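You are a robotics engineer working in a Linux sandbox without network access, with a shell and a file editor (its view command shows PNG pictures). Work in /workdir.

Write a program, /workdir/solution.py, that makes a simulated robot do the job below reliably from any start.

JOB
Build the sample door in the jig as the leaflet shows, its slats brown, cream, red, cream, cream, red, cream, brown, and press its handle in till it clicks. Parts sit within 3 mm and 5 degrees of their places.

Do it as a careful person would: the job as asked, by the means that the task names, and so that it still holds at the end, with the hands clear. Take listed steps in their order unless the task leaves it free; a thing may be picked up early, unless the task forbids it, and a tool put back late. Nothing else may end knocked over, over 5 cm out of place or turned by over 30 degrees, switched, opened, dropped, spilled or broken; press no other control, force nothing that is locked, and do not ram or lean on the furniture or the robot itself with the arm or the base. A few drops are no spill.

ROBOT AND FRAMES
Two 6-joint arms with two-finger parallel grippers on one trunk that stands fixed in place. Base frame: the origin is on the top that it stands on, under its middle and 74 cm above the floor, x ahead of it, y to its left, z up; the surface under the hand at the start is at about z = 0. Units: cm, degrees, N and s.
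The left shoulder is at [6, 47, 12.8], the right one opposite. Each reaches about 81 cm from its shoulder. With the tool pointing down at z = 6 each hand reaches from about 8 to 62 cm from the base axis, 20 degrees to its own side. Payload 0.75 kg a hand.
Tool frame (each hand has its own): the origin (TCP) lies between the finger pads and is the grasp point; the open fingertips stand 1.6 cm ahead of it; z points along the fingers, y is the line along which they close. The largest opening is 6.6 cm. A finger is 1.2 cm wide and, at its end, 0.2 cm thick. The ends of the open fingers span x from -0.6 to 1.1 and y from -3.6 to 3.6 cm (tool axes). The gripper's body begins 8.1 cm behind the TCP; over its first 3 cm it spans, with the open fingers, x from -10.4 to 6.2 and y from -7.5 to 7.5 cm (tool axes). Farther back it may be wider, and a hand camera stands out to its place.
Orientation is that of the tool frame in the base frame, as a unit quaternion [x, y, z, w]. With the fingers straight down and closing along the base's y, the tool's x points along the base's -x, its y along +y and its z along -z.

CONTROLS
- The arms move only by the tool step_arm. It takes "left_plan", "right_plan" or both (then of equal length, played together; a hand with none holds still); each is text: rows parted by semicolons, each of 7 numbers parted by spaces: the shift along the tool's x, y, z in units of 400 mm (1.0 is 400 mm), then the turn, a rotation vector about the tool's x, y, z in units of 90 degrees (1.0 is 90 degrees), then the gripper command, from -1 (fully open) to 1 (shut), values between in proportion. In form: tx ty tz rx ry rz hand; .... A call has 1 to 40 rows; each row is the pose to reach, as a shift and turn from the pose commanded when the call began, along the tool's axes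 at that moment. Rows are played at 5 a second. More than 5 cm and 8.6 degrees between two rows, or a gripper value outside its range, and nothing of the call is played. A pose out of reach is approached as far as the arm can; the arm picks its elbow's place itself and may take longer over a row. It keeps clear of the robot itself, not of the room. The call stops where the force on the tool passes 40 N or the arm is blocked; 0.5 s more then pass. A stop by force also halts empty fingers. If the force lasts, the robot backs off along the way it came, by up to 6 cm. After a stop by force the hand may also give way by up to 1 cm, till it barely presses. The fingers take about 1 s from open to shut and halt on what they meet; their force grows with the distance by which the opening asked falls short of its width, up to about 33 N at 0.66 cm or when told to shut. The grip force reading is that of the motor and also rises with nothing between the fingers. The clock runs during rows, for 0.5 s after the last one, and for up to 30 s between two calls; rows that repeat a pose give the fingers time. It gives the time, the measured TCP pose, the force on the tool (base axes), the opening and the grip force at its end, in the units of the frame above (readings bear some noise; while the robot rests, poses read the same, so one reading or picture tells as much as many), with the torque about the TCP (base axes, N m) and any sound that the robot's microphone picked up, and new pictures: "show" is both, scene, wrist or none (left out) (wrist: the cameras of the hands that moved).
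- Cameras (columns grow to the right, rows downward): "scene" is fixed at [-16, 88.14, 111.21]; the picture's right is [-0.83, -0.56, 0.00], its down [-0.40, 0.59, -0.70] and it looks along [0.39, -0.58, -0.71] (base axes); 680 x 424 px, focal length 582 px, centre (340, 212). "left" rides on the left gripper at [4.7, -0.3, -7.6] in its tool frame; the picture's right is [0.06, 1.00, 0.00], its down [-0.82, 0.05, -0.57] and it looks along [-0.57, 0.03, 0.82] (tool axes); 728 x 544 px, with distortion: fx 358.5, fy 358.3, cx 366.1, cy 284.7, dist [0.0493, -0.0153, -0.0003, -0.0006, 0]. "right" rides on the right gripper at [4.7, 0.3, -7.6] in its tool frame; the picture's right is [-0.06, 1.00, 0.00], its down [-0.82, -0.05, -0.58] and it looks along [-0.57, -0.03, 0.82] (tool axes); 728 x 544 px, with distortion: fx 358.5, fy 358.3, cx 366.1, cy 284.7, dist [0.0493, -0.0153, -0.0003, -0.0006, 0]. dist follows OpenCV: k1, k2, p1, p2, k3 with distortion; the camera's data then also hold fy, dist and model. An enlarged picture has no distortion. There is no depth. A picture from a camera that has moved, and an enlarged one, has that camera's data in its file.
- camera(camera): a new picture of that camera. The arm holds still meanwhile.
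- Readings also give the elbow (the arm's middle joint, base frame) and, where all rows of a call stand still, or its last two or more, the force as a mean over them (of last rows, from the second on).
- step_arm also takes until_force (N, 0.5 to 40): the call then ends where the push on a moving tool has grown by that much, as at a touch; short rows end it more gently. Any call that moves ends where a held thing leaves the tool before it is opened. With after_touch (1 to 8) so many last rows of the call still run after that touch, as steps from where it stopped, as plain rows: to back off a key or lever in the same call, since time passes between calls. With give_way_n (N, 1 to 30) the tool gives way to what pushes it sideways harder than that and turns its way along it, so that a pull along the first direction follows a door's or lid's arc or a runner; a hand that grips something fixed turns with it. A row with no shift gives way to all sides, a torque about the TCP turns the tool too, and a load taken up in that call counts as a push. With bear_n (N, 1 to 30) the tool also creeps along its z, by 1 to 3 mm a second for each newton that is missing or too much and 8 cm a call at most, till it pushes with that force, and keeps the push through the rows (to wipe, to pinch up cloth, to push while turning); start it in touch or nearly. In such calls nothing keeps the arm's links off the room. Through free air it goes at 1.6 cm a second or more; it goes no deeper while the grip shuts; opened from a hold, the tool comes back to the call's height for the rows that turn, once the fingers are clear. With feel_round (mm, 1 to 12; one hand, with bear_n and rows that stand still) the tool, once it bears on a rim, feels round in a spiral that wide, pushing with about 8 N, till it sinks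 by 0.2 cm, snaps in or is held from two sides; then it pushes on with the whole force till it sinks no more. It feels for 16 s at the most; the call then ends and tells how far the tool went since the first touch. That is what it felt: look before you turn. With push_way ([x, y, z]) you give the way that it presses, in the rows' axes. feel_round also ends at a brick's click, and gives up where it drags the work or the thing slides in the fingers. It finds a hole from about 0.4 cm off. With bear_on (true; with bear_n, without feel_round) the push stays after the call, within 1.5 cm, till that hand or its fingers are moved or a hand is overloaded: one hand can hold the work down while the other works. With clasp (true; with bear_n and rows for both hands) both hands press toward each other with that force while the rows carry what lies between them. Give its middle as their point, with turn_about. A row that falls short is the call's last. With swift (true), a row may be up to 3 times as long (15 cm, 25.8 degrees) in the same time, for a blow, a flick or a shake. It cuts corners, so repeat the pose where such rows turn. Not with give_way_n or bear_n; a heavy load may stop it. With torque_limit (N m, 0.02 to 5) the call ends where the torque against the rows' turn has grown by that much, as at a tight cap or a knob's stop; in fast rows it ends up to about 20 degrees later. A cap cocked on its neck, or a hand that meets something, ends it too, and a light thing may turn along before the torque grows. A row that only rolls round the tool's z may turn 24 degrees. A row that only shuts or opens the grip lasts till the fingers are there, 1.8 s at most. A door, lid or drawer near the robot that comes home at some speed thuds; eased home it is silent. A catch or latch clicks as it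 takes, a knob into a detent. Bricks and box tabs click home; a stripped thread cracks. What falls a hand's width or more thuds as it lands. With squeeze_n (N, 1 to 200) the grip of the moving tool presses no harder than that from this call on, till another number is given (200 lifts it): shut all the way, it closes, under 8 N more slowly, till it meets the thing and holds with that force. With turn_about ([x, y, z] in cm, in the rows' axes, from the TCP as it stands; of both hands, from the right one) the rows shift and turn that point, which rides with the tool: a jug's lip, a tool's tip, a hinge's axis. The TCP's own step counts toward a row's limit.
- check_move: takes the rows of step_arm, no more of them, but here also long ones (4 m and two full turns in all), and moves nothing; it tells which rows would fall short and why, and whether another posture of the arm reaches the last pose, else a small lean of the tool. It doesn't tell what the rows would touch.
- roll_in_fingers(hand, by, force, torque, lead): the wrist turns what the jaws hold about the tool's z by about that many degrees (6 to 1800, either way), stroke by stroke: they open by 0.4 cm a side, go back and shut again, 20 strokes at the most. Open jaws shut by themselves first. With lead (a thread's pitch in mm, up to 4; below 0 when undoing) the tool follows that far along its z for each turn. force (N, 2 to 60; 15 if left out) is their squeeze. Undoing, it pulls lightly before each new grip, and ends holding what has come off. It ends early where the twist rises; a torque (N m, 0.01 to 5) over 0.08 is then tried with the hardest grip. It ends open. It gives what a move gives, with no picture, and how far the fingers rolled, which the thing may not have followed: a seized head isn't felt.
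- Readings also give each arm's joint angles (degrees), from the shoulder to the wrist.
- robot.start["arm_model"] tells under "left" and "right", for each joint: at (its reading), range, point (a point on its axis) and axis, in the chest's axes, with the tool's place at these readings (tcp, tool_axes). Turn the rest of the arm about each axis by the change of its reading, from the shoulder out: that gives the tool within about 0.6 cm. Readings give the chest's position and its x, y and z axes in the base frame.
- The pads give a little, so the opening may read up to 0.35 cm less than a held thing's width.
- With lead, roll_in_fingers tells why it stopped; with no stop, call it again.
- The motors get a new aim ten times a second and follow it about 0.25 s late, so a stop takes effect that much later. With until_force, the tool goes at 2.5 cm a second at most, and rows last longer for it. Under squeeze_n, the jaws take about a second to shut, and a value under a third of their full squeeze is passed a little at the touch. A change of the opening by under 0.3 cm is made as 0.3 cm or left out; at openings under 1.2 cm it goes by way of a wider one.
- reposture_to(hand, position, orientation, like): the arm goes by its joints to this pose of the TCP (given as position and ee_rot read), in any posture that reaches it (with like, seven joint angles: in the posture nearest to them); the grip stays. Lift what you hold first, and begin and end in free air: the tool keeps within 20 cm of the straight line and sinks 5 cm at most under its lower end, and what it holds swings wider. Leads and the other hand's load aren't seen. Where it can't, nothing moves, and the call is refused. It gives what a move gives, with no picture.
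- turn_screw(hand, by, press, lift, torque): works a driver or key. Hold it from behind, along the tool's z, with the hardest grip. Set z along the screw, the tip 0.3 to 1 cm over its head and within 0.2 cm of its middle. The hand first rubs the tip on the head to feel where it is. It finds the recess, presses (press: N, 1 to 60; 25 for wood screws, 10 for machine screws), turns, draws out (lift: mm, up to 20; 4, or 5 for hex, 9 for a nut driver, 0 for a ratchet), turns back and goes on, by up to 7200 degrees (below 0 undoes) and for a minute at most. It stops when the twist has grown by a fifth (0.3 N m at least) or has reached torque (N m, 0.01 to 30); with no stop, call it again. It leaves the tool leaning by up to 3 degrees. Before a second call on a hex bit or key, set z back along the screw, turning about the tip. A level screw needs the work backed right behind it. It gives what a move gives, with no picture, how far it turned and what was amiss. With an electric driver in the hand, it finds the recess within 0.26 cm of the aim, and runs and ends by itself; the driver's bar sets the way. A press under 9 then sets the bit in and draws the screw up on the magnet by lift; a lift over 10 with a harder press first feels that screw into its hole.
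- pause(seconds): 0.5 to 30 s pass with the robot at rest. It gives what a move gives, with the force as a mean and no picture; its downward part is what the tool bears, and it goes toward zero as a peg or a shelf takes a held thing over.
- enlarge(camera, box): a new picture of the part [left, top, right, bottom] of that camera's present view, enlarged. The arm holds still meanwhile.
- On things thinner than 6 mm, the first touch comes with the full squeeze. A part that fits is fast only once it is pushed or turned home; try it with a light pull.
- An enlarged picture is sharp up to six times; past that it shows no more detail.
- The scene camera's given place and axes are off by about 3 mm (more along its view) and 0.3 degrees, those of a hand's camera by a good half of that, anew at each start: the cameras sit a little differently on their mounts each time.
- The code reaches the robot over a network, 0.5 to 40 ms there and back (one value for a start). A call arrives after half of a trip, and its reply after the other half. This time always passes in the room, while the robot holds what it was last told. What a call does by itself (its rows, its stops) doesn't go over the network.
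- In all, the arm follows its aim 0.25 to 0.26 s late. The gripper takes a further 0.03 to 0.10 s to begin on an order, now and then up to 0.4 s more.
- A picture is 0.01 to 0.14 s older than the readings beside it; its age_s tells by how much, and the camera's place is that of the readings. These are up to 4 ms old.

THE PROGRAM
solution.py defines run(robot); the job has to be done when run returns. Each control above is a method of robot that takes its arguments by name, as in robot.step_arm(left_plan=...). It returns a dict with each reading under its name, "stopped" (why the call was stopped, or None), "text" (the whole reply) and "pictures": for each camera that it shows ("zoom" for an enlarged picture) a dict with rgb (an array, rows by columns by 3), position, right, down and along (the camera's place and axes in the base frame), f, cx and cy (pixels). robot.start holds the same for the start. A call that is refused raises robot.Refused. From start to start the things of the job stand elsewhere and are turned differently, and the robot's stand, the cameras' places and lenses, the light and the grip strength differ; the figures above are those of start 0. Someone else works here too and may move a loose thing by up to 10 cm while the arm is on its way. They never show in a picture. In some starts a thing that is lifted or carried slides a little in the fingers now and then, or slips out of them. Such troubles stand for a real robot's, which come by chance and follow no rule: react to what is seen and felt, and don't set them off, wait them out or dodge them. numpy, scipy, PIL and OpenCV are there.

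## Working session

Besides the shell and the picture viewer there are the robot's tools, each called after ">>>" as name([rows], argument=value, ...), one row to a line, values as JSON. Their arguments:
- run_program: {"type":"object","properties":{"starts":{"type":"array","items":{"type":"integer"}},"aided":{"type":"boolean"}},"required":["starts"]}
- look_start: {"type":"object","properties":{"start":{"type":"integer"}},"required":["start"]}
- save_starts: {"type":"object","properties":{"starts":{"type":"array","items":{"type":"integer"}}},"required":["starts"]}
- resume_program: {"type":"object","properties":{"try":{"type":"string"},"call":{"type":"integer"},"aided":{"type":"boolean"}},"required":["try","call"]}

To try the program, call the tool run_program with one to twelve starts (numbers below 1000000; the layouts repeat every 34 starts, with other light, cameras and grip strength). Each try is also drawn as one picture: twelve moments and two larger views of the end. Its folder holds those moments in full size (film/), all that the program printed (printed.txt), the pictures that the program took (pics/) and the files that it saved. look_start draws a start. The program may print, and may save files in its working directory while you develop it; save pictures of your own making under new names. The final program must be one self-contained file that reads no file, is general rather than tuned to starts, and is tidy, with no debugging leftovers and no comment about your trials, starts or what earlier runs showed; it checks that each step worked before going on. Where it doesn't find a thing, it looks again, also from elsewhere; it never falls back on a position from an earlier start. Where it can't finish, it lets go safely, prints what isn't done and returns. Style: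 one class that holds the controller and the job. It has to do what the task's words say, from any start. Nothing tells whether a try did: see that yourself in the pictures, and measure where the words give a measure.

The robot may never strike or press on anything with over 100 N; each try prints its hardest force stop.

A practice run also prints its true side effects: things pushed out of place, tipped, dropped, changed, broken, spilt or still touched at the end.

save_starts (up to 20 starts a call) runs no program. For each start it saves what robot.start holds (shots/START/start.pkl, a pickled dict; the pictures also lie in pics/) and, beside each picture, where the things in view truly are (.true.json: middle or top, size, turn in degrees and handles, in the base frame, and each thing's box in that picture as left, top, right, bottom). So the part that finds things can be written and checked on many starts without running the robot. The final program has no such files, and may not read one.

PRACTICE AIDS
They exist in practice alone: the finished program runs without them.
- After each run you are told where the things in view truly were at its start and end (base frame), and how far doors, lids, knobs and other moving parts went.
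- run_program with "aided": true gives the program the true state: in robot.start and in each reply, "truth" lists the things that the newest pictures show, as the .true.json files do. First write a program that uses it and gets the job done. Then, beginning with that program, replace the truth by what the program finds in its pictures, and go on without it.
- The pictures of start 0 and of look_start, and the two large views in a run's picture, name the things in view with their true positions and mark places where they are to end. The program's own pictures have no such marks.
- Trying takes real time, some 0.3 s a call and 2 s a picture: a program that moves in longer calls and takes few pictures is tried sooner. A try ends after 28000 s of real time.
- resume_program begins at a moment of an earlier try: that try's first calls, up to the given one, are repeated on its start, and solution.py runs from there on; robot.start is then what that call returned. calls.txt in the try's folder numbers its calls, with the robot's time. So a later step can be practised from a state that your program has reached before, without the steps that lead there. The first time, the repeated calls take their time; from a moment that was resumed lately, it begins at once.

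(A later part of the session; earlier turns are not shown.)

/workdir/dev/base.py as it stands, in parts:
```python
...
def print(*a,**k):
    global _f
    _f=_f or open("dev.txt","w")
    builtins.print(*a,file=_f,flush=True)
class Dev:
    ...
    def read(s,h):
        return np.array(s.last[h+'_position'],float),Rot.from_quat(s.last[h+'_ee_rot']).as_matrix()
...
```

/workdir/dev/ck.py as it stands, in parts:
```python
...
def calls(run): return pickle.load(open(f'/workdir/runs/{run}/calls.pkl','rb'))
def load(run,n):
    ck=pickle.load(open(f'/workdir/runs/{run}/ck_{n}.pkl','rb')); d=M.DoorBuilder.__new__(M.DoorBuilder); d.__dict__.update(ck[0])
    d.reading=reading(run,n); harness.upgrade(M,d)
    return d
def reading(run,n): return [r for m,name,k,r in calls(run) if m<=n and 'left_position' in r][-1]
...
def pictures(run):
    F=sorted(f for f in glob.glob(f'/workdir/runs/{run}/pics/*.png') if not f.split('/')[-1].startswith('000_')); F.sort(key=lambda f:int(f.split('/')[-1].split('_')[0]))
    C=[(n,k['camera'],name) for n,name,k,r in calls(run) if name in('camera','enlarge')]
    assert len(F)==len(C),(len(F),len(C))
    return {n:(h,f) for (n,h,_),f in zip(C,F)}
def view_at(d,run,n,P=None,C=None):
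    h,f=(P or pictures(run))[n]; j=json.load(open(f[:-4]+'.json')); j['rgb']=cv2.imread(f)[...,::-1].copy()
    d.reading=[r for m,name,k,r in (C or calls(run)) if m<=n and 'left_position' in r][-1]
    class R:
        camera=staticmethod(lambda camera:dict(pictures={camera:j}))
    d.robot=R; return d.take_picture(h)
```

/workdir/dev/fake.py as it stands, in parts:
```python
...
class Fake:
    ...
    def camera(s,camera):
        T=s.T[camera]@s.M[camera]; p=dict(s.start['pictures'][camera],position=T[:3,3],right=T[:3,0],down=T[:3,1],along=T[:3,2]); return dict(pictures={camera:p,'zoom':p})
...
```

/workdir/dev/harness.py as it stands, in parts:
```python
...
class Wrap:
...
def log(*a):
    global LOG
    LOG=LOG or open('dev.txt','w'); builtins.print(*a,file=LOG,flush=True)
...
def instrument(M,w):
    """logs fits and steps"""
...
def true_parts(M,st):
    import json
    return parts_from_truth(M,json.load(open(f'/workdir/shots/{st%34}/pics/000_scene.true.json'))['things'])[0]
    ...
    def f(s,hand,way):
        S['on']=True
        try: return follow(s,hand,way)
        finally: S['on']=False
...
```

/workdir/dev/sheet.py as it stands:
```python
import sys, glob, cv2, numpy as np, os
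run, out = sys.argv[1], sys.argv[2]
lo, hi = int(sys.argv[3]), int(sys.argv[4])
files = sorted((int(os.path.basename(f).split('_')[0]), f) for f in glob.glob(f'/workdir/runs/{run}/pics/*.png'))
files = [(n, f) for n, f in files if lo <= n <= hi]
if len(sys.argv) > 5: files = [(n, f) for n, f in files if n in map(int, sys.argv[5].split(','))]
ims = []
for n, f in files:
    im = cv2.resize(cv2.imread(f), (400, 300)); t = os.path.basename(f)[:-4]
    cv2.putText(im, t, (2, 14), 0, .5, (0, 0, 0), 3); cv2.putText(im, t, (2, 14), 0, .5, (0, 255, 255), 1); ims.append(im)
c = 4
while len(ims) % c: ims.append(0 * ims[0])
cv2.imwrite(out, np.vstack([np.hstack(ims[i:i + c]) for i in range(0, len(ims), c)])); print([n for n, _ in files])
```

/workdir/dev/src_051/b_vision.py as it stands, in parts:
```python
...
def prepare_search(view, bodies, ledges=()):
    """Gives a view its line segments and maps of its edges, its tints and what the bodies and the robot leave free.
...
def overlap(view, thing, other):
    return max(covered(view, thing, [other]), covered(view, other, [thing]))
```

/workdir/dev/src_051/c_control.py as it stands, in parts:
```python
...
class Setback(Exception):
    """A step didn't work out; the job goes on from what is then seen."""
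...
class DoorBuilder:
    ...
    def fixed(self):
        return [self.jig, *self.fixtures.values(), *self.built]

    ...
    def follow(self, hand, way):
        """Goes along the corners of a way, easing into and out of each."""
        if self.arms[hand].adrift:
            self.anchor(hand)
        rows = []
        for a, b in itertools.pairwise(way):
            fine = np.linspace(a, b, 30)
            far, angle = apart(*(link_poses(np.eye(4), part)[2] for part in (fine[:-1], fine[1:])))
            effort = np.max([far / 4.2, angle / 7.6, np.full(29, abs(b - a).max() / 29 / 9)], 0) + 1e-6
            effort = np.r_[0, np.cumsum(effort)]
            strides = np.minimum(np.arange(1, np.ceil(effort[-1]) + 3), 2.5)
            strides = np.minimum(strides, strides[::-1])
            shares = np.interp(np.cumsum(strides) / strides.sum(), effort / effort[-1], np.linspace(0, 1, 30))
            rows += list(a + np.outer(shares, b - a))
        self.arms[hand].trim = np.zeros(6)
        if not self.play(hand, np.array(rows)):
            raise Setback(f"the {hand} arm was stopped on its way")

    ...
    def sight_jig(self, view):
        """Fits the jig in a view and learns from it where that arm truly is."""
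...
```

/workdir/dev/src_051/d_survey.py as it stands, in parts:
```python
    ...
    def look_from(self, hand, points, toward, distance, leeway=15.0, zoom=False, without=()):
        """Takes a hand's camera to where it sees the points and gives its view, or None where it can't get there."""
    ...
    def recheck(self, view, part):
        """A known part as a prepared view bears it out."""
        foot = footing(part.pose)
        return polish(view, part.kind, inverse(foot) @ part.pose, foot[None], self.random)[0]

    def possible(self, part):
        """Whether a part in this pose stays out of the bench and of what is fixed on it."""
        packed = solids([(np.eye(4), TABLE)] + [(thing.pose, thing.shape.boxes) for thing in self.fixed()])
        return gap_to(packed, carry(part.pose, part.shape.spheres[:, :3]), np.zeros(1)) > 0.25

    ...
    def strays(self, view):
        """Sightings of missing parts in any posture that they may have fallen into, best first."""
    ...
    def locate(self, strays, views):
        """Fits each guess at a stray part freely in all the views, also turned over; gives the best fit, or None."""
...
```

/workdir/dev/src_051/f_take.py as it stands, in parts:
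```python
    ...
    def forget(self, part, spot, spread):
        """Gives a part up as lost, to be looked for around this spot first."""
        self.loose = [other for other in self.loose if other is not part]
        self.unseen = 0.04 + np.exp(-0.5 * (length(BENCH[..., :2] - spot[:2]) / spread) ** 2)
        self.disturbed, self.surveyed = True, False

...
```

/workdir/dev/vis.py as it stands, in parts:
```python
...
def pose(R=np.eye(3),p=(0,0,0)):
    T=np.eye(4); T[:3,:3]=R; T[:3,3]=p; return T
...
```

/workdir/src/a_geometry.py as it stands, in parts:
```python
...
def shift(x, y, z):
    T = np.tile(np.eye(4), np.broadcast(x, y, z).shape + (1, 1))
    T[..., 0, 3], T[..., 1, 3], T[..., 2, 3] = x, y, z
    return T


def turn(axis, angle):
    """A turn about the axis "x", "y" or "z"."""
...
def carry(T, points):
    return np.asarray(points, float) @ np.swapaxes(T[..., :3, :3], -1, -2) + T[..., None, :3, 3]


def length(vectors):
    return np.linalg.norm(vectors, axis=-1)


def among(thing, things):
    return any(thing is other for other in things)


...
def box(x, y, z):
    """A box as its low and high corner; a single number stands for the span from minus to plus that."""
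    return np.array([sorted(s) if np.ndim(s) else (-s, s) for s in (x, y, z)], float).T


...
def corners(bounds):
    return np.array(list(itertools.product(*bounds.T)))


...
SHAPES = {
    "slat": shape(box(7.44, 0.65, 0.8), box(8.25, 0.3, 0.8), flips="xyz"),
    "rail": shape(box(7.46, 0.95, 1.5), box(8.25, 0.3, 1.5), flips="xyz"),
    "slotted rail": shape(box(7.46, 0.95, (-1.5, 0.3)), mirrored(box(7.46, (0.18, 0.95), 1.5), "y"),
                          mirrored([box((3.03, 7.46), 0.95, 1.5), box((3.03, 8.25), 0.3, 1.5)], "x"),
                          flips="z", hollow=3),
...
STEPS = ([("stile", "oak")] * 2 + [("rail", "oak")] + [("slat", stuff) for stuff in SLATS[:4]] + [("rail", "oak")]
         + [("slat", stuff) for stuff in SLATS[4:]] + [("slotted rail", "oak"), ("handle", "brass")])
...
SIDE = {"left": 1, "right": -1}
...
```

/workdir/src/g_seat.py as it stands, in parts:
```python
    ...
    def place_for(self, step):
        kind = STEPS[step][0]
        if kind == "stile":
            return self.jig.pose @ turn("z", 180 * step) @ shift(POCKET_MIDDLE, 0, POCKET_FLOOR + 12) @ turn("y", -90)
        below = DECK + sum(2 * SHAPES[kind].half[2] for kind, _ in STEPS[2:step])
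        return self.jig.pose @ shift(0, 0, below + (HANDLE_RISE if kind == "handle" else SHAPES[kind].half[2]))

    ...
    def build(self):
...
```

```bash
cd /workdir; cp dev/solution_051.py solution.py; grep -H "SINK\|PRINT\|heights" runs/054_*/dev.txt | cut -c10-
```

```text
start115/dev.txt:  SINK left width 3.2 off [-0.2   0.08 -0.07] force [0.2, -3.6, -0.2] True
start115/dev.txt:  heights [-0.01 -0.01]
start115/dev.txt:  SINK right width 3.2 off [ 0.07 -0.07 -0.17] force [1.9, 4.1, -1.7] True
start115/dev.txt:  heights [0.01 0.01]
start116/dev.txt:PRINT Setback with 0 parts in place: the slat isn't where it was.
start116/dev.txt:  SINK right width 3.2 off [0.06 0.22 2.11] force [-0.9, 3.1, 8.5] True
start116/dev.txt:  SINK right width 3.2 off [0.08 0.08 0.21] force [-0.9, -4.6, 0.6] True
start116/dev.txt:  heights [-0. -0.]
start116/dev.txt:  SINK right width 3.2 off [0.18 0.1  1.94] force [-3.6, -6.7, 16.0] True
start116/dev.txt:  SINK right width 3.2 off [ 0.19 -0.05  0.2 ] force [0.0, 1.4, 0.6] True
start116/dev.txt:  heights [-0.09 -0.09]
start117/dev.txt:  SINK right width 3.2 off [ 0.17 -0.03  0.16] force [0.6, -2.3, -0.6] True
start117/dev.txt:  heights [-0. -0.]
start117/dev.txt:PRINT Setback with 1 parts in place: the stile isn't made out over the door.
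start117/dev.txt:PRINT Setback with 1 parts in place: the stile isn't made out over the door.
start117/dev.txt:PRINT Setback with 1 parts in place: the stile isn't made out over the door.
start117/dev.txt:PRINT Setback with 1 parts in place: the stile isn't made out over the door.
start117/dev.txt:PRINT Setback with 1 parts in place: the stile isn't made out over the door.
start117/dev.txt:PRINT Setback with 1 parts in place: the stile isn't made out over the door.
start117/dev.txt:PRINT Setback with 1 parts in place: the stile isn't made out over the door.
start117/dev.txt:PRINT Setback with 1 parts in place: the stile isn't made out over the door.
start117/dev.txt:PRINT Setback with 1 parts in place: the stile isn't where it was.
start117/dev.txt:  SINK right width 3.2 off [ 0.01  0.02 -0.05] force [0.8, 1.1, 1.6] True
start117/dev.txt:  heights [0.09 0.09]
start120/dev.txt:  SINK right width 3.2 off [-0.05 -0.    0.26] force [0.3, -2.0, 1.6] True
start120/dev.txt:  heights [-0. -0.]
start120/dev.txt:  SINK right width 3.2 off [-0.05  0.21  0.06] force [-1.4, 0.7, 2.2] True
start120/dev.txt:  heights [-0.03 -0.03]
start121/dev.txt:  SINK right width 3.2 off [0.03 0.08 0.73] force [-1.5, -6.1, -1.8] True
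start121/dev.txt:  heights [-0.02 -0.02]
start121/dev.txt:  SINK right width 3.2 off [0.01 0.13 0.36] force [-0.3, -0.4, 0.0] True
start121/dev.txt:  heights [-0.1 -0.1]
start122/dev.txt:PRINT Setback with 0 parts in place: the stile isn't where it was.
start122/dev.txt:  SINK right width 3.2 off [-0.06 -0.01  0.09] force [-0.6, -3.1, 0.5] True
start122/dev.txt:  heights [-0. -0.]
start122/dev.txt:  SINK right width 3.2 off [-0.05  0.2  -0.01] force [-3.9, -1.2, 2.9] True
start122/dev.txt:  heights [0.04 0.04]
start123/dev.txt:  SINK right width 3.2 off [-0.01  0.49  1.93] force [-0.6, -0.9, 10.9] True
start123/dev.txt:  SINK right width 3.2 off [0.02 0.18 0.25] force [-0.1, -1.3, 0.4] True
start123/dev.txt:  heights [-0. -0.]
start123/dev.txt:  SINK right width 3.2 off [0.06 0.03 2.13] force [-9.3, -10.0, 17.4] True
start123/dev.txt:  SINK right width 3.2 off [ 0.01 -0.1   0.03] force [0.3, -1.0, 1.3] True
start123/dev.txt:  heights [0.12 0.12]
start125/dev.txt:  SINK left width 3.2 off [ 0.06  0.18 -0.03] force [1.1, 0.0, 0.4] True
start125/dev.txt:  heights [0.04 0.04]
start125/dev.txt:PRINT Setback with 1 parts in place: the stile isn't where it was.
start125/dev.txt:  SINK right width 3.2 off [-0.02 -0.01 -0.01] force [0.6, -1.4, 0.4] True
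start125/dev.txt:  heights [0.14 0.14]
```

```bash
cd /workdir; cmp solution.py dev/solution_051.py; grep -n "" runs/054_start117/dev.txt | grep -v "settle" | cut -c1-200 | awk '/STEP 1/{f=1} f' | awk '/  fit/{n++; if(n>2) next} !/  fit/{n=0} {print}' | head -110
```

```text
114:STEP 1 None call 128 t 254.6
115:confirm [] call 128 t 254.6 real 199
116:  fit 66 call 129 14:1.00 52:0.71 | [ 0.02  0.07 -0.    0.11  0.08 -0.07] [-0.2  -0.17 -0.06 -0.11  0.13  0.03] 0.0s
117:  heights [-0. -0.]
118:STEP 1 None call 129 t 254.6
119:pick ['stile'] call 129 t 254.6 real 200
120:  fit 67 call 131 24:0.88 | [-0.01  0.12 -0.24 -0.06 -0.02  0.02] [-0.16  0.12 -0.   -0.02  0.   -0.45] 0.0s
122:  fit 68 call 136 25:0.96 | [ 0.02 -0.04 -0.24  0.04 -0.02  0.02] [ 0.06  0.09 -0.   -0.01  0.01  0.32] 0.0s
124:  grip r 0.0 -> 1.8 F 33.6 n=2
125:STEP 1 right call 141 t 269.9
126:  fit 69 call 142 18:0.89 | [ 0.09  0.02 -0.29 -0.22 -0.26  0.62] [0. 0. 0. 0. 0. 0.] 0.0s
127:  fit 70 call 142 18:0.94 | [ 0.07  0.   -0.2  -0.32 -1.2   0.42] [0. 0. 0. 0. 0. 0.] 0.0s
128:watch ['stile'] call 142 t 269.9 real 212
129:  fit 71 call 146 51:0.45 43:0.91 0:0.00 | [-0.65  0.02 -0.24 -0.24  0.73  0.01] [-0.06  0.16 -0.03 -0.01  0.03 -0.2 ] [-0.06  0.05  0.01 -0.34 -0.06  0.38] 0.1s
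130:  fit 72 call 146 50:0.52 44:0.91 0:0.00 | [-0.86  0.01 -0.28  0.35  0.05  0.15] [-0.01  0.06  0.   -0.06 -0.06  0.03] [-0.04  0.09  0.09 -0.24 -0.07  0.34] 0.1s
183:PRINT Setback with 1 parts in place: the stile isn't made out over the door.
184:  grip r 0.0 -> 1.8 F 32.9 n=2
185:STEP 1 right call 149 t 288.7
186:  fit 125 call 150 20:0.95 | [ 0.02  0.   -0.09  0.01  4.54  0.08] [0. 0. 0. 0. 0. 0.] 0.0s
187:watch ['stile'] call 150 t 288.7 real 230
188:  fit 126 call 154 53:0.43 45:0.96 0:0.00 | [-0.22 -0.01  0.05  0.6  -2.05  0.23] [-0.2   0.12 -0.07 -0.12 -0.2  -0.25] [-0.04  0.05 -0.15 -0.54  0.09  0.27] 0.1s
189:  fit 127 call 154 46:0.46 45:0.98 0:0.00 | [-1.19  0.01 -0.26 -0.1  -1.87  0.34] [-0.04  0.09 -0.04 -0.03 -0.03 -0.04] [ 0.02  0.09  0.09 -0.35  0.07  0.01] 0.1s
242:PRINT Setback with 1 parts in place: the stile isn't made out over the door.
243:  grip r 0.0 -> 1.8 F 33.0 n=2
244:STEP 1 right call 157 t 301.9
245:  fit 180 call 158 18:0.94 | [-0.03  0.    0.07 -0.01 -3.07  0.09] [0. 0. 0. 0. 0. 0.] 0.0s
246:watch ['stile'] call 158 t 301.9 real 243
247:  fit 181 call 162 53:0.40 48:0.96 0:0.00 | [-0.1   0.01 -0.08  0.43 -1.46 -0.23] [-0.19  0.09 -0.06 -0.08 -0.1  -0.28] [ 0.04  0.14  0.11 -0.24  0.14  0.37] 0.1s
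248:  fit 182 call 162 48:0.42 48:0.96 0:0.00 | [-0.64  0.01 -0.21  0.12 -1.76 -0.32] [ 0.18 -0.03  0.07  0.04  0.09  0.32] [ 0.04  0.13  0.11 -0.26  0.15  0.36] 0.1s
301:PRINT Setback with 1 parts in place: the stile isn't made out over the door.
302:  grip r 0.0 -> 1.8 F 33.3 n=2
303:STEP 1 right call 165 t 315.1
304:  fit 235 call 166 18:0.94 | [ 0.01  0.01 -0.03  0.41 -1.93 -0.33] [0. 0. 0. 0. 0. 0.] 0.0s
305:watch ['stile'] call 166 t 315.1 real 256
306:  fit 236 call 170 48:0.50 50:0.92 0:0.00 | [-0.21 -0.01 -0.03 -0.08  2.1   0.31] [-0.03  0.05  0.01 -0.04 -0.04 -0.09] [-0.04  0.14  0.09 -0.13  0.19  0.43] 0.1s
307:  fit 237 call 170 48:0.50 50:0.94 0:0.00 | [-0.28 -0.01 -0.1   0.24  0.72  0.07] [-0.11  0.06 -0.08 -0.02 -0.08 -0.09] [-0.04  0.13  0.1  -0.16  0.18  0.38] 0.1s
360:PRINT Setback with 1 parts in place: the stile isn't made out over the door.
361:  grip r 0.0 -> 1.8 F 32.9 n=2
362:STEP 1 right call 173 t 327.7
363:  fit 290 call 174 18:0.94 | [-0.02 -0.01  0.04  0.01 -0.35 -0.13] [0. 0. 0. 0. 0. 0.] 0.0s
364:put_down ['right'] call 174 t 327.7 real 268
365:  fit 291 call 176 18:1.00 | [ 0.01  0.   -0.04  0.01  1.79  0.06] [0. 0. 0. 0. 0. 0.] 0.0s
366:  grip r 3.5 -> 3.5 F 0.0 n=1
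367:STEP 1 None call 179 t 339.0
368:pick ['stile'] call 179 t 339.0 real 278
369:  fit 292 call 181 26:0.77 | [ 0.02  0.1  -0.04 -0.1  -0.02  0.  ] [-0.39  0.05 -0.    0.    0.01 -0.04] 0.0s
370:  fit 293 call 181 27:0.78 | [-0.01  0.06  0.01 -0.04 -0.01  0.  ] [-0.4   0.05 -0.13  1.06 -0.14 -0.01] 0.0s
375:  grip r 0.0 -> 1.8 F 32.2 n=2
376:STEP 1 right call 187 t 348.2
377:  fit 296 call 188 26:0.88 | [-0.15  0.02  0.06 -0.05 -0.49  0.06] [0. 0. 0. 0. 0. 0.] 0.0s
378:watch ['stile'] call 188 t 348.2 real 287
379:  fit 297 call 192 64:0.53 47:0.96 0:0.00 | [-0.07  0.02  0.11  0.27 -0.41 -0.13] [-0.03  0.04 -0.02  0.   -0.   -0.09] [ 0.03  0.11  0.3  -0.13  0.06  0.06] 0.1s
380:  fit 298 call 192 62:0.48 50:0.96 0:0.00 | [-0.94  0.02 -0.1  -0.23  1.82  0.01] [-0.03  0.06 -0.02 -0.07 -0.06  0.08] [ 0.03  0.11  0.29 -0.13  0.03  0.12] 0.1s
433:PRINT Setback with 1 parts in place: the stile isn't made out over the door.
434:  grip r 0.0 -> 1.8 F 32.8 n=2
435:STEP 1 right call 195 t 366.1
436:  fit 351 call 196 26:0.88 | [ 0.04  0.   -0.09 -0.08  0.28 -0.28] [0. 0. 0. 0. 0. 0.] 0.0s
437:watch ['stile'] call 196 t 366.1 real 304
438:  fit 352 call 200 73:0.42 48:0.98 0:0.00 | [-0.26  0.   -0.04  0.04  0.55 -0.03] [ 0.23 -0.02  0.07  0.07  0.08  0.38] [ 0.09  0.08  0.12 -0.25  0.24  0.1 ] 0.1s
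439:  fit 353 call 200 77:0.42 46:0.98 0:0.00 | [ 0.04  0.04  0.37 -0.05 -1.65  0.13] [ 0.18 -0.08 -0.08  0.11  0.17  0.29] [ 0.12  0.09  0.11 -0.25  0.2   0.07] 0.1s
492:PRINT Setback with 1 parts in place: the stile isn't made out over the door.
493:  grip r 0.0 -> 1.8 F 32.9 n=2
494:STEP 1 right call 203 t 380.1
495:  fit 406 call 204 26:0.92 | [-0.05  0.   -0.03 -0.04  0.21 -0.01] [0. 0. 0. 0. 0. 0.] 0.0s
496:watch ['stile'] call 204 t 380.1 real 317
497:  fit 407 call 208 64:0.36 20:1.00 5:1.00 | [ 0.01  0.01  0.01 -0.44 -0.07 -0.03] [-0.06  0.01 -0.   -0.01  0.01 -0.05] [ 0.09  0.09  0.09 -0.33  0.14  0.1 ] 0.1s
498:  fit 408 call 208 65:0.37 20:1.00 5:1.00 | [ 0.03  0.01 -0.   -0.58 -0.03 -0.04] [-0.   -0.    0.    0.02  0.06  0.03] [ 0.09  0.09  0.1  -0.33  0.14  0.1 ] 0.1s
551:PRINT Setback with 1 parts in place: the stile isn't made out over the door.
552:  grip r 0.0 -> 1.8 F 32.5 n=2
553:STEP 1 right call 211 t 393.1
554:  fit 461 call 212 26:0.96 | [-0.12  0.01  0.05 -0.04 -0.03 -0.02] [0. 0. 0. 0. 0. 0.] 0.0s
555:watch ['stile'] call 212 t 393.1 real 330
556:  fit 462 call 216 66:0.47 44:0.95 0:0.00 | [-0.15  0.01  0.22  0.39 -0.69  0.1 ] [-0.37  0.17 -0.07 -0.22 -0.34 -0.42] [ 0.1   0.15  0.3  -0.11  0.02  0.  ] 0.1s
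557:  fit 463 call 216 66:0.48 44:0.93 0:0.00 | [-0.07 -0.01  0.09  0.26 -0.26 -0.01] [-0.33  0.08 -0.01 -0.21 -0.36 -0.32] [ 0.08  0.11  0.32 -0.15  0.03  0.08] 0.1s
610:PRINT Setback with 1 parts in place: the stile isn't made out over the door.
611:  grip r 0.0 -> 1.8 F 33.0 n=2
612:STEP 1 right call 219 t 405.6
613:  fit 516 call 220 26:0.96 | [-0.    0.    0.04 -0.04 -0.19 -0.03] [0. 0. 0. 0. 0. 0.] 0.0s
614:put_down ['right'] call 220 t 405.6 real 343
615:  fit 517 call 223 26:0.88 | [ 0.14 -0.   -0.03  0.1   0.03  0.16] [0. 0. 0. 0. 0. 0.] 0.0s
616:  grip r 3.5 -> 3.5 F 0.1 n=1
617:STEP 1 None call 226 t 420.9
618:pick ['stile'] call 226 t 420.9 real 356
619:  fit 518 call 229 27:0.44 | [ 0.03  0.07 -0.07 -0.03 -0.03 -0.01] [ 0.02 -0.04 -0.    0.01 -0.01  0.02] 0.0s
620:  fit 519 call 229 27:0.44 | [ 0.01  0.01 -0.01 -0.   -0.   -0.  ] [ 0.03 -0.05 -0.09  0.91 -1.75  0.15] 0.0s
621:PRINT Setback with 1 parts in place: the stile isn't where it was.
622:STEP 1 None call 229 t 428.2
623:  fit 520 call 231 0:0.00 | [0. 0. 0. 0. 0. 0.] 0.0s
624:examine [] call 231 t 431.4 real 363
625:  fit 521 call 235 130:0.99 | [ 0.03 -0.33 -0.93  0.01 -6.02  2.45] [-0.04 -0.01  0.1   0.06 -0.01 -0.08] [-0.11  0.05 -0.07  0.1   0.06  0.11] 0.1s
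626:  trace locate rail 1.22 0 130.0 0.99 0.93 [0.66 0.97 0.97] [ 40.63 -44.85   1.43] [0. 0. 1.]
627:  fit 522 call 235 130:0.99 | [ 0.11 -0.05 -0.08 -0.15  0.03  0.24] [-0.04 -0.    0.11  0.06 -0.02 -0.09] [-0.11  0.04 -0.05  0.1   0.07  0.11] 0.1s
628:  trace locate rail 1.21 0 130.0 0.99 0.94 [0.66 0.97 0.97] [ 40.64 -44.85   1.42] [-0. -0.  1.]
629:  fit 523 call 235 130:0.99 | [-0.06  0.06 -0.08  0.15 -0.04  0.26] [-0.04 -0.    0.11  0.06 -0.02 -0.09] [-0.11  0.04 -0.05  0.1   0.07  0.11] 0.1s
630:  trace locate rail 1.21 0 130.0 0.99 0.93 [0.66 0.97 0.97] [ 40.64 -44.85   1.42] [0. 0. 1.]
631:  fit 524 call 235 130:0.99 | [-0.29  0.5  -1.37 -0.14  0.03  0.  ] [-0.04 -0.01  0.1   0.06 -0.02 -0.09] [-0.11  0.04 -0.07  0.1   0.06  0.11] 0.1s
632:  trace locate rail 1.2 0 130.0 0.99 0.94 [0.66 0.97 0.97] [ 40.62 -44.84   1.43] [-0. -0.  1.]
633:  fit 525 call 235 130:0.99 | [ 0.29 -0.5  -1.37  0.14 -0.03  0.  ] [-0.04 -0.01  0.1   0.06 -0.02 -0.09] [-0.11  0.04 -0.07  0.1   0.06  0.11] 0.1s
634:  trace locate rail 1.2 0 130.0 0.99 0.93 [0.66 0.97 0.97] [ 40.62 -44.84   1.43] [0. 0. 1.]
635:  fit 526 call 235 130:0.99 | [ 0.03 -0.02 -0.08 -0.15  0.04 -0.3 ] [-0.04 -0.01  0.11  0.06 -0.02 -0.09] [-0.11  0.04 -0.05  0.1   0.07  0.11] 0.1s
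636:  trace locate rail 1.2 0 130.0 0.99 0.94 [0.66 0.97 0.97] [ 40.63 -44.85   1.42] [-0. -0.  1.]
637:examine [] call 235 t 441.4 real 369
638:  fit 527 call 239 172:0.91 | [ 0.13 -0.04 -0.   -0.01 -0.11 -0.08] [-0.03  0.08  0.04  0.08 -0.06  0.19] [ 0.01 -0.04 -0.06  0.07 -0.15 -0.07] 0.1s
639:  trace locate stile 1.09 0 172.0 0.91 0.6 [0.8  0.98 0.99] [ 42.68 -33.57   0.91] [-0.  1.  0.]
640:  trace locate stile 1.09 180 172.0 0.91 0.82 [0.81 0.99 0.98] [ 42.68 -33.57   0.91] [-0. -1. -0.]
641:  fit 528 call 239 170:0.91 | [ 0.15 -0.06  0.01  0.17  0.37 -0.16] [-0.02  0.11 -0.01  0.05  0.01  0.19] [-0.02 -0.03 -0.04  0.06 -0.13 -0.09] 0.1s
642:  trace locate stile 1.08 0 170.0 0.91 0.6 [0.8  0.98 0.99] [ 42.67 -33.57   0.89] [-0.  1. -0.]
643:  trace locate stile 1.08 180 170.0 0.91 0.82 [0.81 0.99 0.98] [ 42.67 -33.57   0.89] [-0. -1.  0.]
644:  fit 529 call 239 132:0.98 | [-0.04 -0.07 -0.04 -0.34 -0.35  0.32] [-0.    0.12 -0.06  0.01  0.09  0.14] [-0.02 -0.03 -0.01  0.05 -0.16 -0.1 ] 0.1s
645:  trace locate stile 1.04 0 132.0 0.98 0.83 [0.81 0.99 0.98] [ 42.66 -33.56   0.88] [0.01 1.   0.01]
```

```bash
cd /workdir; sed -n 1,114p runs/054_start117/dev.txt | grep -v "settle\|  fit" | cut -c1-220; python dev/sheet.py 054_start117 /tmp/s1.png 128 160
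```

```text
step_aside ['left'] call 13 t 23.0 real 18
inspect ['slat'] call 36 t 65.2 real 49
examine [] call 40 t 71.6 real 54
  trace locate slat 0.98 0 129.0 0.95 0.84 [0.51 0.97 0.97] [49.85 26.19  0.63] [-0.01  0.03  1.  ]
  trace locate slat 0.92 0 128.0 0.46 0.34 [0.49 0.97 0.97] [49.6  26.25  0.44] [-0.02  0.01  1.  ]
  trace locate slat 0.92 0 129.0 0.95 0.84 [0.51 0.97 0.97] [49.86 26.19  0.61] [ 0.01 -0.03  1.  ]
  trace locate slat 0.92 0 137.0 0.69 0.09 [0.34 0.71 0.96] [50.19 26.23  1.76] [-0.03  0.96 -0.27]
  trace locate slat 0.92 0 129.0 0.95 0.84 [0.51 0.97 0.97] [49.86 26.19  0.61] [-0.01  0.03  1.  ]
  trace locate slat 0.91 0 129.0 0.92 0.84 [0.51 0.97 0.97] [49.86 26.19  0.64] [-0.01  0.02  1.  ]
examine [] call 51 t 98.8 real 73
  trace locate rail 0.69 0 98.0 0.52 -0.03 [0.24 0.97 0.97] [ 46.28 -34.23   2.2 ] [-0.    0.08  1.  ]
  trace locate rail 0.67 0 95.0 0.73 0.57 [0.3  0.97 0.97] [ 46.51 -33.39   1.6 ] [ 0.01  1.   -0.01]
  trace locate rail 0.66 0 97.0 0.42 -0.08 [0.22 0.97 0.97] [ 46.58 -34.23   2.06] [-0.01  0.15  0.99]
  trace locate rail 0.66 0 88.0 0.49 -0.0 [0.19 0.97 0.97] [ 46.87 -34.06   1.69] [-0.    0.23  0.97]
  trace locate rail 0.65 0 100.0 0.61 0.16 [0.13 0.96 0.97] [ 46.39 -33.49   2.17] [-0.   -0.65  0.76]
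  trace locate rail 0.65 0 93.0 0.39 0.18 [0.12 0.97 0.73] [ 43.95 -35.17   4.92] [-0.01  0.58  0.81]
inspect ['slotted rail'] call 55 t 107.8 real 80
examine [] call 63 t 127.5 real 95
  trace locate rail 1.25 0 143.0 0.92 0.9 [0.96 0.95 0.97] [ 13.43 -26.47   1.35] [-0. -0.  1.]
  trace locate rail 1.25 0 143.0 0.92 0.9 [0.96 0.95 0.97] [ 13.43 -26.47   1.35] [0. 0. 1.]
  trace locate rail 1.21 0 143.0 0.92 0.9 [0.96 0.95 0.97] [ 13.43 -26.47   1.35] [-0. -0.  1.]
  trace locate rail 1.18 0 143.0 0.94 0.9 [0.96 0.95 0.97] [ 13.44 -26.48   1.36] [0. 0. 1.]
  trace locate rail 1.09 0 143.0 0.94 0.9 [0.96 0.95 0.97] [ 13.44 -26.48   1.37] [0. 0. 1.]
  trace locate rail 1.06 0 143.0 0.92 0.9 [0.96 0.95 0.97] [ 13.43 -26.47   1.36] [0. 0. 1.]
examine [] call 69 t 142.3 real 106
  trace locate stile 0.65 0 77.0 0.7 0.53 [0.58 0.45 0.63] [ 12.64 -31.02   1.35] [-0.01  0.03 -1.  ]
  trace locate stile 0.65 180 77.0 0.7 0.28 [0.58 0.48 0.64] [ 12.64 -31.02   1.35] [-0.01 -0.03  1.  ]
examine [] call 85 t 177.4 real 133
  trace locate rail 0.96 0 125.0 0.78 0.53 [0.76 0.94 0.97] [ 38.5  -33.65   2.19] [0.01 1.   0.02]
  trace locate rail 0.95 0 116.0 0.69 0.52 [0.82 0.85 0.97] [ 38.7  -33.71   1.99] [-0.01  1.   -0.03]
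  trace locate rail 0.91 0 116.0 0.84 0.53 [0.75 0.94 0.97] [ 38.39 -33.68   2.13] [0.   1.   0.01]
  trace locate rail 0.88 0 118.0 0.68 0.51 [0.78 0.94 0.97] [ 38.47 -33.7    1.97] [-0.    1.    0.01]
  trace locate rail 0.88 0 117.0 0.85 0.53 [0.75 0.94 0.97] [ 38.37 -33.68   2.11] [0.   1.   0.02]
  trace locate rail 0.87 0 116.0 0.78 0.54 [0.74 0.95 0.97] [ 38.22 -33.73   1.99] [-0.01  1.   -0.02]
SURVEY 206.8 [35.97 -4.7 ] offset [-0.08  0.18] worst 0.6 minrank 1.20 MISSED stile oak [ 42.4 -33.8]; MISSED rail oak [ 13.4 -26.9]; EXTRA stile oak [ 12.64 -31.02] r1.30; EXTRA slotted rail oak [ 38.37 -33.68] r1.16 ['
STEP 0 None call 97 t 206.8
inspect ['stile'] call 97 t 206.8 real 156
STEP 0 None call 99 t 211.6
pick ['stile'] call 99 t 211.6 real 159
  grip r 0.0 -> 3.12 F 33.5 n=2
STEP 0 right call 111 t 229.9
watch ['stile'] call 112 t 229.9 real 174
  trace thread 0 [ 1.02 -0.02 -2.78 -2.18  0.01 -2.85] [ 0.09 -1.18 -0.64]
  SINK right width 3.2 off [ 0.17 -0.03  0.16] force [0.6, -2.3, -0.6] True
  grip r 4.8 -> 4.82 F 0.1 n=1
STEP 1 None call 128 t 254.6
[128, 132, 139, 144, 145, 148, 149, 151, 152, 158, 160]
```

```bash
cd /workdir; cat dev/ck.py; cat dev/t_stray.py | head -50; grep -n "def examine" -A20 src/d_survey.py
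```

```text
import pickle,numpy as np,sys,glob
sys.path.insert(0,'/workdir/dev'); import build,harness; M=build.load()
np.set_printoptions(suppress=True,precision=2,linewidth=200)
def calls(run): return pickle.load(open(f'/workdir/runs/{run}/calls.pkl','rb'))
def load(run,n):
    ck=pickle.load(open(f'/workdir/runs/{run}/ck_{n}.pkl','rb')); d=M.DoorBuilder.__new__(M.DoorBuilder); d.__dict__.update(ck[0])
    d.reading=reading(run,n); harness.upgrade(M,d)
    return d
def reading(run,n): return [r for m,name,k,r in calls(run) if m<=n and 'left_position' in r][-1]
import json,cv2,show
def pictures(run):
    F=sorted(f for f in glob.glob(f'/workdir/runs/{run}/pics/*.png') if not f.split('/')[-1].startswith('000_')); F.sort(key=lambda f:int(f.split('/')[-1].split('_')[0]))
    C=[(n,k['camera'],name) for n,name,k,r in calls(run) if name in('camera','enlarge')]
    assert len(F)==len(C),(len(F),len(C))
    return {n:(h,f) for (n,h,_),f in zip(C,F)}
def view_at(d,run,n,P=None,C=None):
    h,f=(P or pictures(run))[n]; j=json.load(open(f[:-4]+'.json')); j['rgb']=cv2.imread(f)[...,::-1].copy()
    d.reading=[r for m,name,k,r in (C or calls(run)) if m<=n and 'left_position' in r][-1]
    class R:
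        camera=staticmethod(lambda camera:dict(pictures={camera:j}))
    d.robot=R; return d.take_picture(h)
from ck import *
import time,os
run,ck=sys.argv[1],int(sys.argv[2]); P=pictures(run); C=calls(run); d=load(run,ck); ims=[]
for a in sys.argv[3:]:
    if a.startswith('-'):
        d.loose=[p for p in d.loose if p.kind!=a[1:]]
print(d.missing(),[(p.kind,p.stuff,p.pose[:2,3].round().tolist()) for p in d.loose if p.kind!='slat'])
for n in [int(a) for a in sys.argv[3:] if a[0]!='-']:
    v=view_at(d,run,n,P,C); d.sight_jig(v); v.pose=d.camera_pose(v.hand,v.read); t=time.time(); S=d.strays(v)
    print(n,'%.1fs'%(time.time()-t),' | '.join(f'{s.stuff} {s.kind} {s.pose[:3,3].round(1)} t{np.degrees(np.arcsin(abs(s.pose[2,0]))):.0f} u{s.pose[2,2]:.0f} s{s.score:.2f} sh{s.share:.2f}' for s in S[:3]))
    im=show.overlay(M,v,S[:1]) if S else v.rgb[...,::-1].copy(); ims.append(show.label(cv2.resize(im,None,fx=.66,fy=.66,interpolation=cv2.INTER_AREA),str(n)))
cv2.imwrite('/tmp/m1.png',show.grid(ims,3))
if '+' in os.environ.get('L',''):
    M.DoorBuilder.trace=lambda s,*a: print('   ',*[np.round(x,2) if isinstance(x,(float,list,np.ndarray)) else x for x in a])
    V=[view_at(d,run,int(n),P,C) for n in os.environ['L'].split('+')]
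    for v in V[1:]: M.prepare_search(v,d.fixed(),M.LEDGES)
    s=d.locate(d.strays(V[0]),V); print(s and s.pose)
    if s: cv2.imwrite('/tmp/m2.png',show.grid([show.overlay(M,v,[s],d.fixed(),crop=40,size=(480,360)) for v in V],3))
171:    def examine(self, strays, view):
172-        """Makes sure of a stray part, and of how it lies, from both its sides; strays are a first view's guesses."""
173-        guess, views = strays[0], [Record(**vars(view))]
174-        points, side = carry(guess.pose, corners(guess.shape.bounds)), footing(guess.pose)[:3, 1]
175-        self.loose.append(guess)
176-        for sign in (1, -1):
177-            looks = (self.look_from(hand, points, sign * side + (0, 0, 1.3), 26, 12, without=[guess])
178-                     for hand in HANDS[::1 if guess.pose[1, 3] > 0 else -1])
179-            views += itertools.islice(filter(None, looks), 1)
180-        self.loose.pop()
181-        for other in views[1:]:
182-            prepare_search(other, self.fixed(), LEDGES)
183-        stray = self.locate(strays, views) if len(views) > 1 else None
184-        if stray:
185-            stray.rank, stray.inspected, stray.examined = 1.3, True, True
186-            self.loose = [part for part in self.loose if min(overlap(other, stray, part) for other in views) < 0.5]
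187-            self.loose.append(stray)
188-
189-    def hunt(self, view):
190-        """Looks in a view for the missing parts, however they lie, and examines the two likeliest spots."""
191-        strays = self.strays(view)
```

```bash
cd /workdir; python - <<'EOF'
def rep(path, old, new):
    s=open(path).read(); assert s.count(old)==1,(path,old,s.count(old)); open(path,'w').write(s.replace(old,new))
rep('src/d_survey.py','''        if stray:
            stray.rank, stray.inspected, stray.examined = 1.3, True, True
            self.loose = [part for part in self.loose if min(overlap(other, stray, part) for other in views) < 0.5]
            self.loose.append(stray)
''','''        if stray is None:
            return
        rivals = [part for part in self.loose if min(overlap(other, stray, part) for other in views) > 0.5]
        if all(self.support(part, views) < self.support(stray, views) + 0.1 for part in rivals):
            stray.rank, stray.inspected, stray.examined = 1.3, True, True
            self.loose = [part for part in self.loose if not among(part, rivals)] + [stray]
''')
rep('src/d_survey.py','''    def possible(self, part):''','''    def support(self, part, views):
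        """How well these prepared views bear a part out, each counting by how much of it they show."""
        sightings = [self.recheck(view, part) for view in views]
        return np.average([seen.score for seen in sightings], weights=[seen.share + 0.01 for seen in sightings])

    def possible(self, part):''')
EOF
cat > dev/t_support.py <<'EOF'
from ck import *
run='054_start117'; P=pictures(run); C=calls(run)
T=harness.true_parts(M,117)
for first,kind in ((51,'rail'),(69,'stile'),(85,'rail'),(63,'rail')):
    d=load(run,97); ns=[n for n in P if n>=first][:3]
    truth=[M.Record(kind=t.kind,shape=t.shape,stuff={'walnut':'brown','maple':'cream','cherry':'red'}.get(t.wood,t.wood),pose=M.shift(0,.2,0)@t.pose,examined=False,rank=1.2) for t in T]
    d.loose=[]; d.missing=lambda: {(kind,'oak'):1}
    V=[view_at(d,run,n,P,C) for n in ns]
    S=d.strays(V[0]); d.loose=truth
    for v in V[1:]: M.prepare_search(v,d.fixed(),M.LEDGES)
    spot={51:(46,-34),69:(12.6,-31),85:(38.5,-33.6),63:(13.4,-26.5)}[first]
    S=[s for s in S if M.length(s.pose[:2,3]-spot)<6][:6]
    d.loose=[t for t in truth if M.length(t.pose[:2,3]-spot)>6]
    s=d.locate(S,V) if S else None
    if s is None: print(first,ns,len(S),'none'); continue
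    print(first,ns,s.kind,s.pose[:3,3],'support %.2f'%d.support(s,V),[(t.kind,round(d.support(t,V),2)) for t in truth if min(M.overlap(v,s,t) for v in V)>.5])
EOF
cd dev; python t_support.py
```

```text
51 [51, 53, 55] 2 none
69 [69, 71, 73] 0 none
85 [85, 87, 89] slotted rail [ 38.45 -33.64   2.02] support 0.56 [('stile', np.float64(0.69))]
63 [63, 65, 67] rail [ 13.44 -26.47   1.5 ] support 0.89 [('rail', np.float64(0.89))]
```

```bash
cd /workdir; sed -i 's/self.support(stray, views) + 0.1 for/self.support(stray, views) + 0.05 for/' src/d_survey.py; cat > solution.py <<'EOF'
import sys; sys.path.insert(0,'/workdir/dev')
from harness import *
M=build.load()
def run(robot):
    w=Wrap(robot); instrument(M,w); M.SAVE=True
    try:
        start=dict(robot.start); start['pictures']={h:w.camera(camera=h)['pictures'][h] for h in M.HANDS}; w.start=start
        d=M.DoorBuilder(w)
        d.jig=M.Record(kind='jig',shape=M.SHAPES['jig'],pose=M.shift(41,0,0)@M.turn('z',90))
        d.fixtures['leaflet']=M.Record(kind='leaflet',shape=M.SHAPES['leaflet'],pose=M.shift(60.6,33,0)@M.turn('z',-90)@M.turn('x',-27))
        for k,(kind,stuff) in enumerate(M.STEPS[:13]):
            p=d.place_for(k); d.built.append(M.Record(kind=kind,stuff=stuff,shape=M.SHAPES[kind],pose=p,place=p,hand='right'))
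        d.confirmed=13; d.errors[:3]=0; d.doubt[:3,:3]*=0.01
        points=M.carry(d.jig.pose,M.corners(M.box(12,2,M.POCKET_TOP))[1::2])
        for hand in ('right','left'):
            for side in [(-1,.5,1),(-.3,1,1),(-.5,1,.5),(-1,.2,.5),(-1,.6,.7),(-.8,.2,1)]:
                v=d.look_from(hand,points,np.multiply(side,(1,M.SIDE[hand],1)),30,without=[d.jig]+d.built)
                log('cal',hand,v is not None and d.sight_jig(v))
        d.survey=lambda:None
        d.forget(None,np.array([40,-20,0]),14)
        d.build()
    except Exception: log(traceback.format_exc())
    log('end',w.time,round(w.real)); pickle.dump(w.calls,open('calls.pkl','wb'))
EOF
cp solution.py dev/sol_118.py; cd dev; python - <<'EOF'
from ck import *
d=load('054_start121',[int(f.split('_')[-1][:-4]) for f in glob.glob('/workdir/runs/054_start121/ck_*.pkl')][0])
print(d.jig.pose, d.fixtures['leaflet'].pose, M.shift(60.6,33,0)@M.turn('z',-90)@M.turn('x',-27))
EOF
```

```text
[[-0.02 -1.    0.   41.51]
 [ 1.   -0.02  0.    0.42]
 [ 0.    0.    1.    0.  ]
 [ 0.    0.    0.    1.  ]] [[ 0.02  0.87  0.49 57.76]
 [-1.    0.02  0.01 33.69]
 [-0.   -0.49  0.87 -0.  ]
 [ 0.    0.    0.    1.  ]] [[ 0.    0.89  0.45 60.6 ]
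 [-1.    0.    0.   33.  ]
 [ 0.   -0.45  0.89  0.  ]
 [ 0.    0.    0.    1.  ]]
```

```bash
cd /workdir; sed -i 's/M.shift(60.6,33,0)/M.shift(57.4,33,0)/' dev/sol_118.py; cp dev/sol_118.py solution.py
```

```text
(no output)
```

>>> resume_program(try="051_start118", call=741)

```text
start 118: the program ran to its end; ended at 1313 s after 109 calls; force stops 0; side effects: none; picture: runs/055_start118/film.png
truly, at the start (base frame, cm): grooved oak stile middle [51.5, -31.6, 1.0], turned -96.0 degrees; grooved oak stile middle [50.0, -40.2, 1.0], turned -95.0 degrees; plain oak rail middle [19.9, -24.3, 1.5], turned 113.0 degrees; walnut slat middle [47.3, 18.8, 0.8], turned 4.0 degrees; maple slat middle [25.2, 41.9, 0.8], turned 172.0 degrees; cherry slat middle [48.5, 30.5, 0.8], turned -78.0 degrees; maple slat middle [37.9, 31.0, 0.8], turned -90.0 degrees; plain oak rail middle [26.5, -42.0, 1.5], turned 111.0 degrees; maple slat middle [55.0, 30.6, 0.8], turned -89.0 degrees; cherry slat middle [30.7, 17.1, 0.8], turned -80.0 degrees; maple slat middle [6.2, 18.0, 0.8], turned -38.0 degrees; walnut slat middle [41.5, 34.4, 0.8], turned -86.0 degrees; slotted oak rail middle [57.1, -16.0, 1.5], turned -134.0 degrees; brass carrying handle middle [35.7, -18.3, 0.7], turned 25.0 degrees; leaflet middle [67.4, 33.0, 13.3], turned -90.0 degrees
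truly, at the end (base frame, cm): grooved oak stile middle [41.0, 9.1, 12.8], turned 90.0 degrees; grooved oak stile middle [41.0, -9.1, 12.8], turned -90.0 degrees; plain oak rail middle [41.0, -0.1, 13.9], turned 90.0 degrees; walnut slat middle [41.0, -0.1, 20.9], turned 90.0 degrees; maple slat middle [41.0, -0.1, 16.2], turned 90.0 degrees; cherry slat middle [41.0, -0.1, 17.7], turned -90.0 degrees; maple slat middle [41.0, 0.0, 8.4], turned 90.0 degrees; plain oak rail middle [41.0, 0.0, 4.5], turned 90.0 degrees; maple slat middle [41.0, -0.1, 19.3], turned -90.0 degrees; cherry slat middle [41.0, 0.0, 10.0], turned -90.0 degrees; maple slat middle [41.0, 0.0, 11.6], turned -90.0 degrees; walnut slat middle [41.0, -0.1, 6.8], turned -90.0 degrees; slotted oak rail middle [41.0, 0.0, 23.2], turned 90.0 degrees; brass carrying handle middle [41.0, 0.0, 25.9], turned -90.0 degrees
The door is built and its handle has clicked in.
The tops of the stiles are within 0.7 mm of their places.
```

```bash
cd /workdir; cp dev/solution_051.py solution.py; grep -v "  fit\|settle" runs/055_start118/dev.txt | cut -c1-220 | head -100
```

```text
cal right True
cal right True
cal right True
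cal right True
cal right True
cal right False
step_aside ['right'] call 16 t 1165.6 real 17
cal left False
cal left True
cal left True
cal left True
cal left False
cal left True
STEP 13 None call 32 t 1194.2
examine [] call 34 t 1196.8 real 40
  trace locate handle 1.13 0 253.0 0.96 0.72 [0.98 0.98 0.99] [ 44.4  -26.46   2.06] [ 0.01 -0.01 -1.  ]
  trace locate handle 1.13 0 252.0 0.95 0.72 [0.98 0.98 0.99] [ 44.41 -26.46   2.04] [ 0.01 -0.01 -1.  ]
  trace locate handle 1.12 0 252.0 0.95 0.72 [0.98 0.98 0.99] [ 44.41 -26.46   2.03] [ 0.01 -0.01 -1.  ]
  trace locate handle 1.12 0 253.0 0.94 0.72 [0.98 0.98 0.99] [ 44.39 -26.46   2.03] [ 0.01 -0.01 -1.  ]
  trace locate handle 1.12 0 252.0 0.96 0.72 [0.98 0.98 0.99] [ 44.41 -26.45   2.03] [ 0.01 -0.01 -1.  ]
  trace locate handle 1.09 0 253.0 0.96 0.72 [0.98 0.98 0.99] [ 44.4  -26.46   2.05] [ 0.01 -0.01 -1.  ]
pick ['handle'] call 38 t 1206.8 real 47
  grip r 0.0 -> 1.32 F 32.7 n=2
STEP 13 right call 48 t 1223.1
hand_over ['right'] call 49 t 1223.1 real 58
step_aside ['left'] call 49 t 1223.1 real 58
  grip l 0.0 -> 1.12 F 32.9 n=2
  grip r 2.8 -> 2.81 F 0.0 n=1
STEP 13 left call 66 t 1249.8
watch ['handle'] call 67 t 1249.8 real 86
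  trace thread 0 [ 3.08 -0.07 -0.46 -2.92 -0.11 -0.41] [1.36 0.5  0.37]
  grip l 1.8 -> 1.82 F 0.1 n=1
STEP 14 None call 85 t 1278.1
confirm [] call 85 t 1278.1 real 126
  heights [-0.04  0.  ]
press ['handle'] call 86 t 1278.1 real 127
  heights [0.09 0.04]
  grip l 0.0 -> 0.0 F 24.8 n=1
  trace press 0.0 1.1 -0.08 False
  trace press 0.5 6.4 -0.02 False
  trace press 1.0 8.5 0.01 False
  trace press 1.5 10.5 0.04 False
  trace press 2.0 11.3 0.07 False
  trace press 2.5 12.2 0.09 False
  trace press 3.0 14.7 0.13 False
  note ['heard: snap']
  trace press 3.5 17.4 0.25 True
  grip l 1.2 -> 1.19 F 0.1 n=1
  heights [0.01 0.01]
PRINT The door is built and its handle has clicked in.
square [] call 103 t 1300.2 real 158
  trace leans [-0.06 -0.02 -0.03 -0.04]
PRINT The tops of the stiles are within 0.7 mm of their places.
finish [] call 107 t 1305.6 real 162
end 1313.0 166
```

```bash
cd /workdir; python - <<'EOF'
def rep(path, old, new):
    s=open(path).read(); assert s.count(old)==1,(path,old,s.count(old)); open(path,'w').write(s.replace(old,new))
rep('src/c_control.py','''            raise Setback(f"the {hand} arm was stopped on its way")''','''            raise Setback(f"the {hand} arm was stopped on its way ({self.reading['stopped'] or 'out of reach'})")''')
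EOF
python dev/final.py; python dev/lint.py; python -c "import ast;ast.parse(open('solution.py').read())"; diff dev/solution_051.py solution.py; cp solution.py dev/solution_056.py; cp -r src dev/src_056
```

```text
2315 lines
never used: ['__init__']
attributes never read: set()
long lines 0
239c239
<     "handle": [shift(0, 0, 0.67) @ turn("x", 92)],
---
>     "handle": [shift(0, 0, 0.67) @ turn("x", 92), shift(0, 0, 2.02) @ turn("x", 180)],
251a252
> STILE_SLANTS = (4.5, 6.5, 8, 6.5)
402c403,404
<     Plans made with these keep a margin, since a part never comes to lie in the hand quite as planned.
---
>     The handle is held by its bar or, from its underside, by its plate. Plans made with these keep a margin, since
>     a part never comes to lie in the hand quite as planned.
405c407
<     half, middle = (np.array([4.2, 0.6, 0.6]), shift(0, 0, 1.45)) if handle else (SHAPES[kind].half, np.eye(4))
---
>     half, middle = SHAPES[kind].half, np.eye(4)
408,409c410,413
<         spots = {"stile": range(-8, 9, 2), "handle": [(-3, 0, 3), (-1, 0, 1), (), (-1, 0, 1)][side]}.get(
<             kind, (-5, -4, -3, -1, 0, 1, 3, 4, 5))
---
>         spots = range(-8, 9, 2) if kind == "stile" else (-5, -4, -3, -1, 0, 1, 3, 4, 5)
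>         if handle:
>             half, middle = ((4, 0.69, 1), shift(0, 0, -0.9)) if side == 2 else ((4.2, 0.6, 0.6), shift(0, 0, 1.45))
>             spots = (-1, 0, 1) if side else (-3, 0, 3)
1139c1143
<             raise Setback(f"the {hand} arm was stopped on its way")
---
>             raise Setback(f"the {hand} arm was stopped on its way ({self.reading['stopped'] or 'out of reach'})")
1280a1285,1289
>     def support(self, part, views):
>         """How well these prepared views bear a part out, each counting by how much of it they show."""
>         sightings = [self.recheck(view, part) for view in views]
>         return np.average([seen.score for seen in sightings], weights=[seen.share + 0.01 for seen in sightings])
> 
1380c1389,1392
<         if stray:
---
>         if stray is None:
>             return
>         rivals = [part for part in self.loose if min(overlap(other, stray, part) for other in views) > 0.5]
>         if all(self.support(part, views) < self.support(stray, views) + 0.05 for part in rivals):
1382,1383c1394
<             self.loose = [part for part in self.loose if min(overlap(other, stray, part) for other in views) < 0.5]
<             self.loose.append(stray)
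---
>             self.loose = [part for part in self.loose if not among(part, rivals)] + [stray]
2042a2054,2068
>     def sink_stile(self, part, seating):
>         """Lets a threaded stile down into its socket, leaning so that its foot slides along the post's wall.
> 
>         A foot that has come to stand on the deck instead is raised and led down again with more lean.
>         """
>         hand, place = seating.hand, seating.place
>         foot = self.mouth(part, place) @ shift(0, 0, POCKET_FLOOR - POCKET_TOP)
>         for slant in STILE_SLANTS:
>             up, lean = np.transpose([(4.2, slant), (1.2, slant), (0.6, slant / 3), (0, 0)])
>             self.carry_through(hand, foot @ shift(lean / 12, 0, up) @ turn("y", -lean) @ inverse(foot) @ place, 0.4)
>             if (self.tool(hand) @ part.grasp - place)[2, 3] < (DECK - POCKET_FLOOR) / 2:
>                 return
>         self.carry_through(hand, seating.route[:1], 0.6)
>         raise Setback("the stile doesn't go down into its socket")
> 
2053,2055c2079
<             foot = self.mouth(part, seating.place) @ shift(0, 0, POCKET_FLOOR - POCKET_TOP)
<             out, up, lean = np.transpose([(0.25, 3.2, 3), (0.25, 1.2, 3), (0.05, 0.6, 1), (0, 0, 0)])
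<             self.carry_through(hand, foot @ shift(out, 0, up) @ turn("y", -lean) @ inverse(foot) @ seating.place, 0.4)
---
>             self.sink_stile(part, seating)
```

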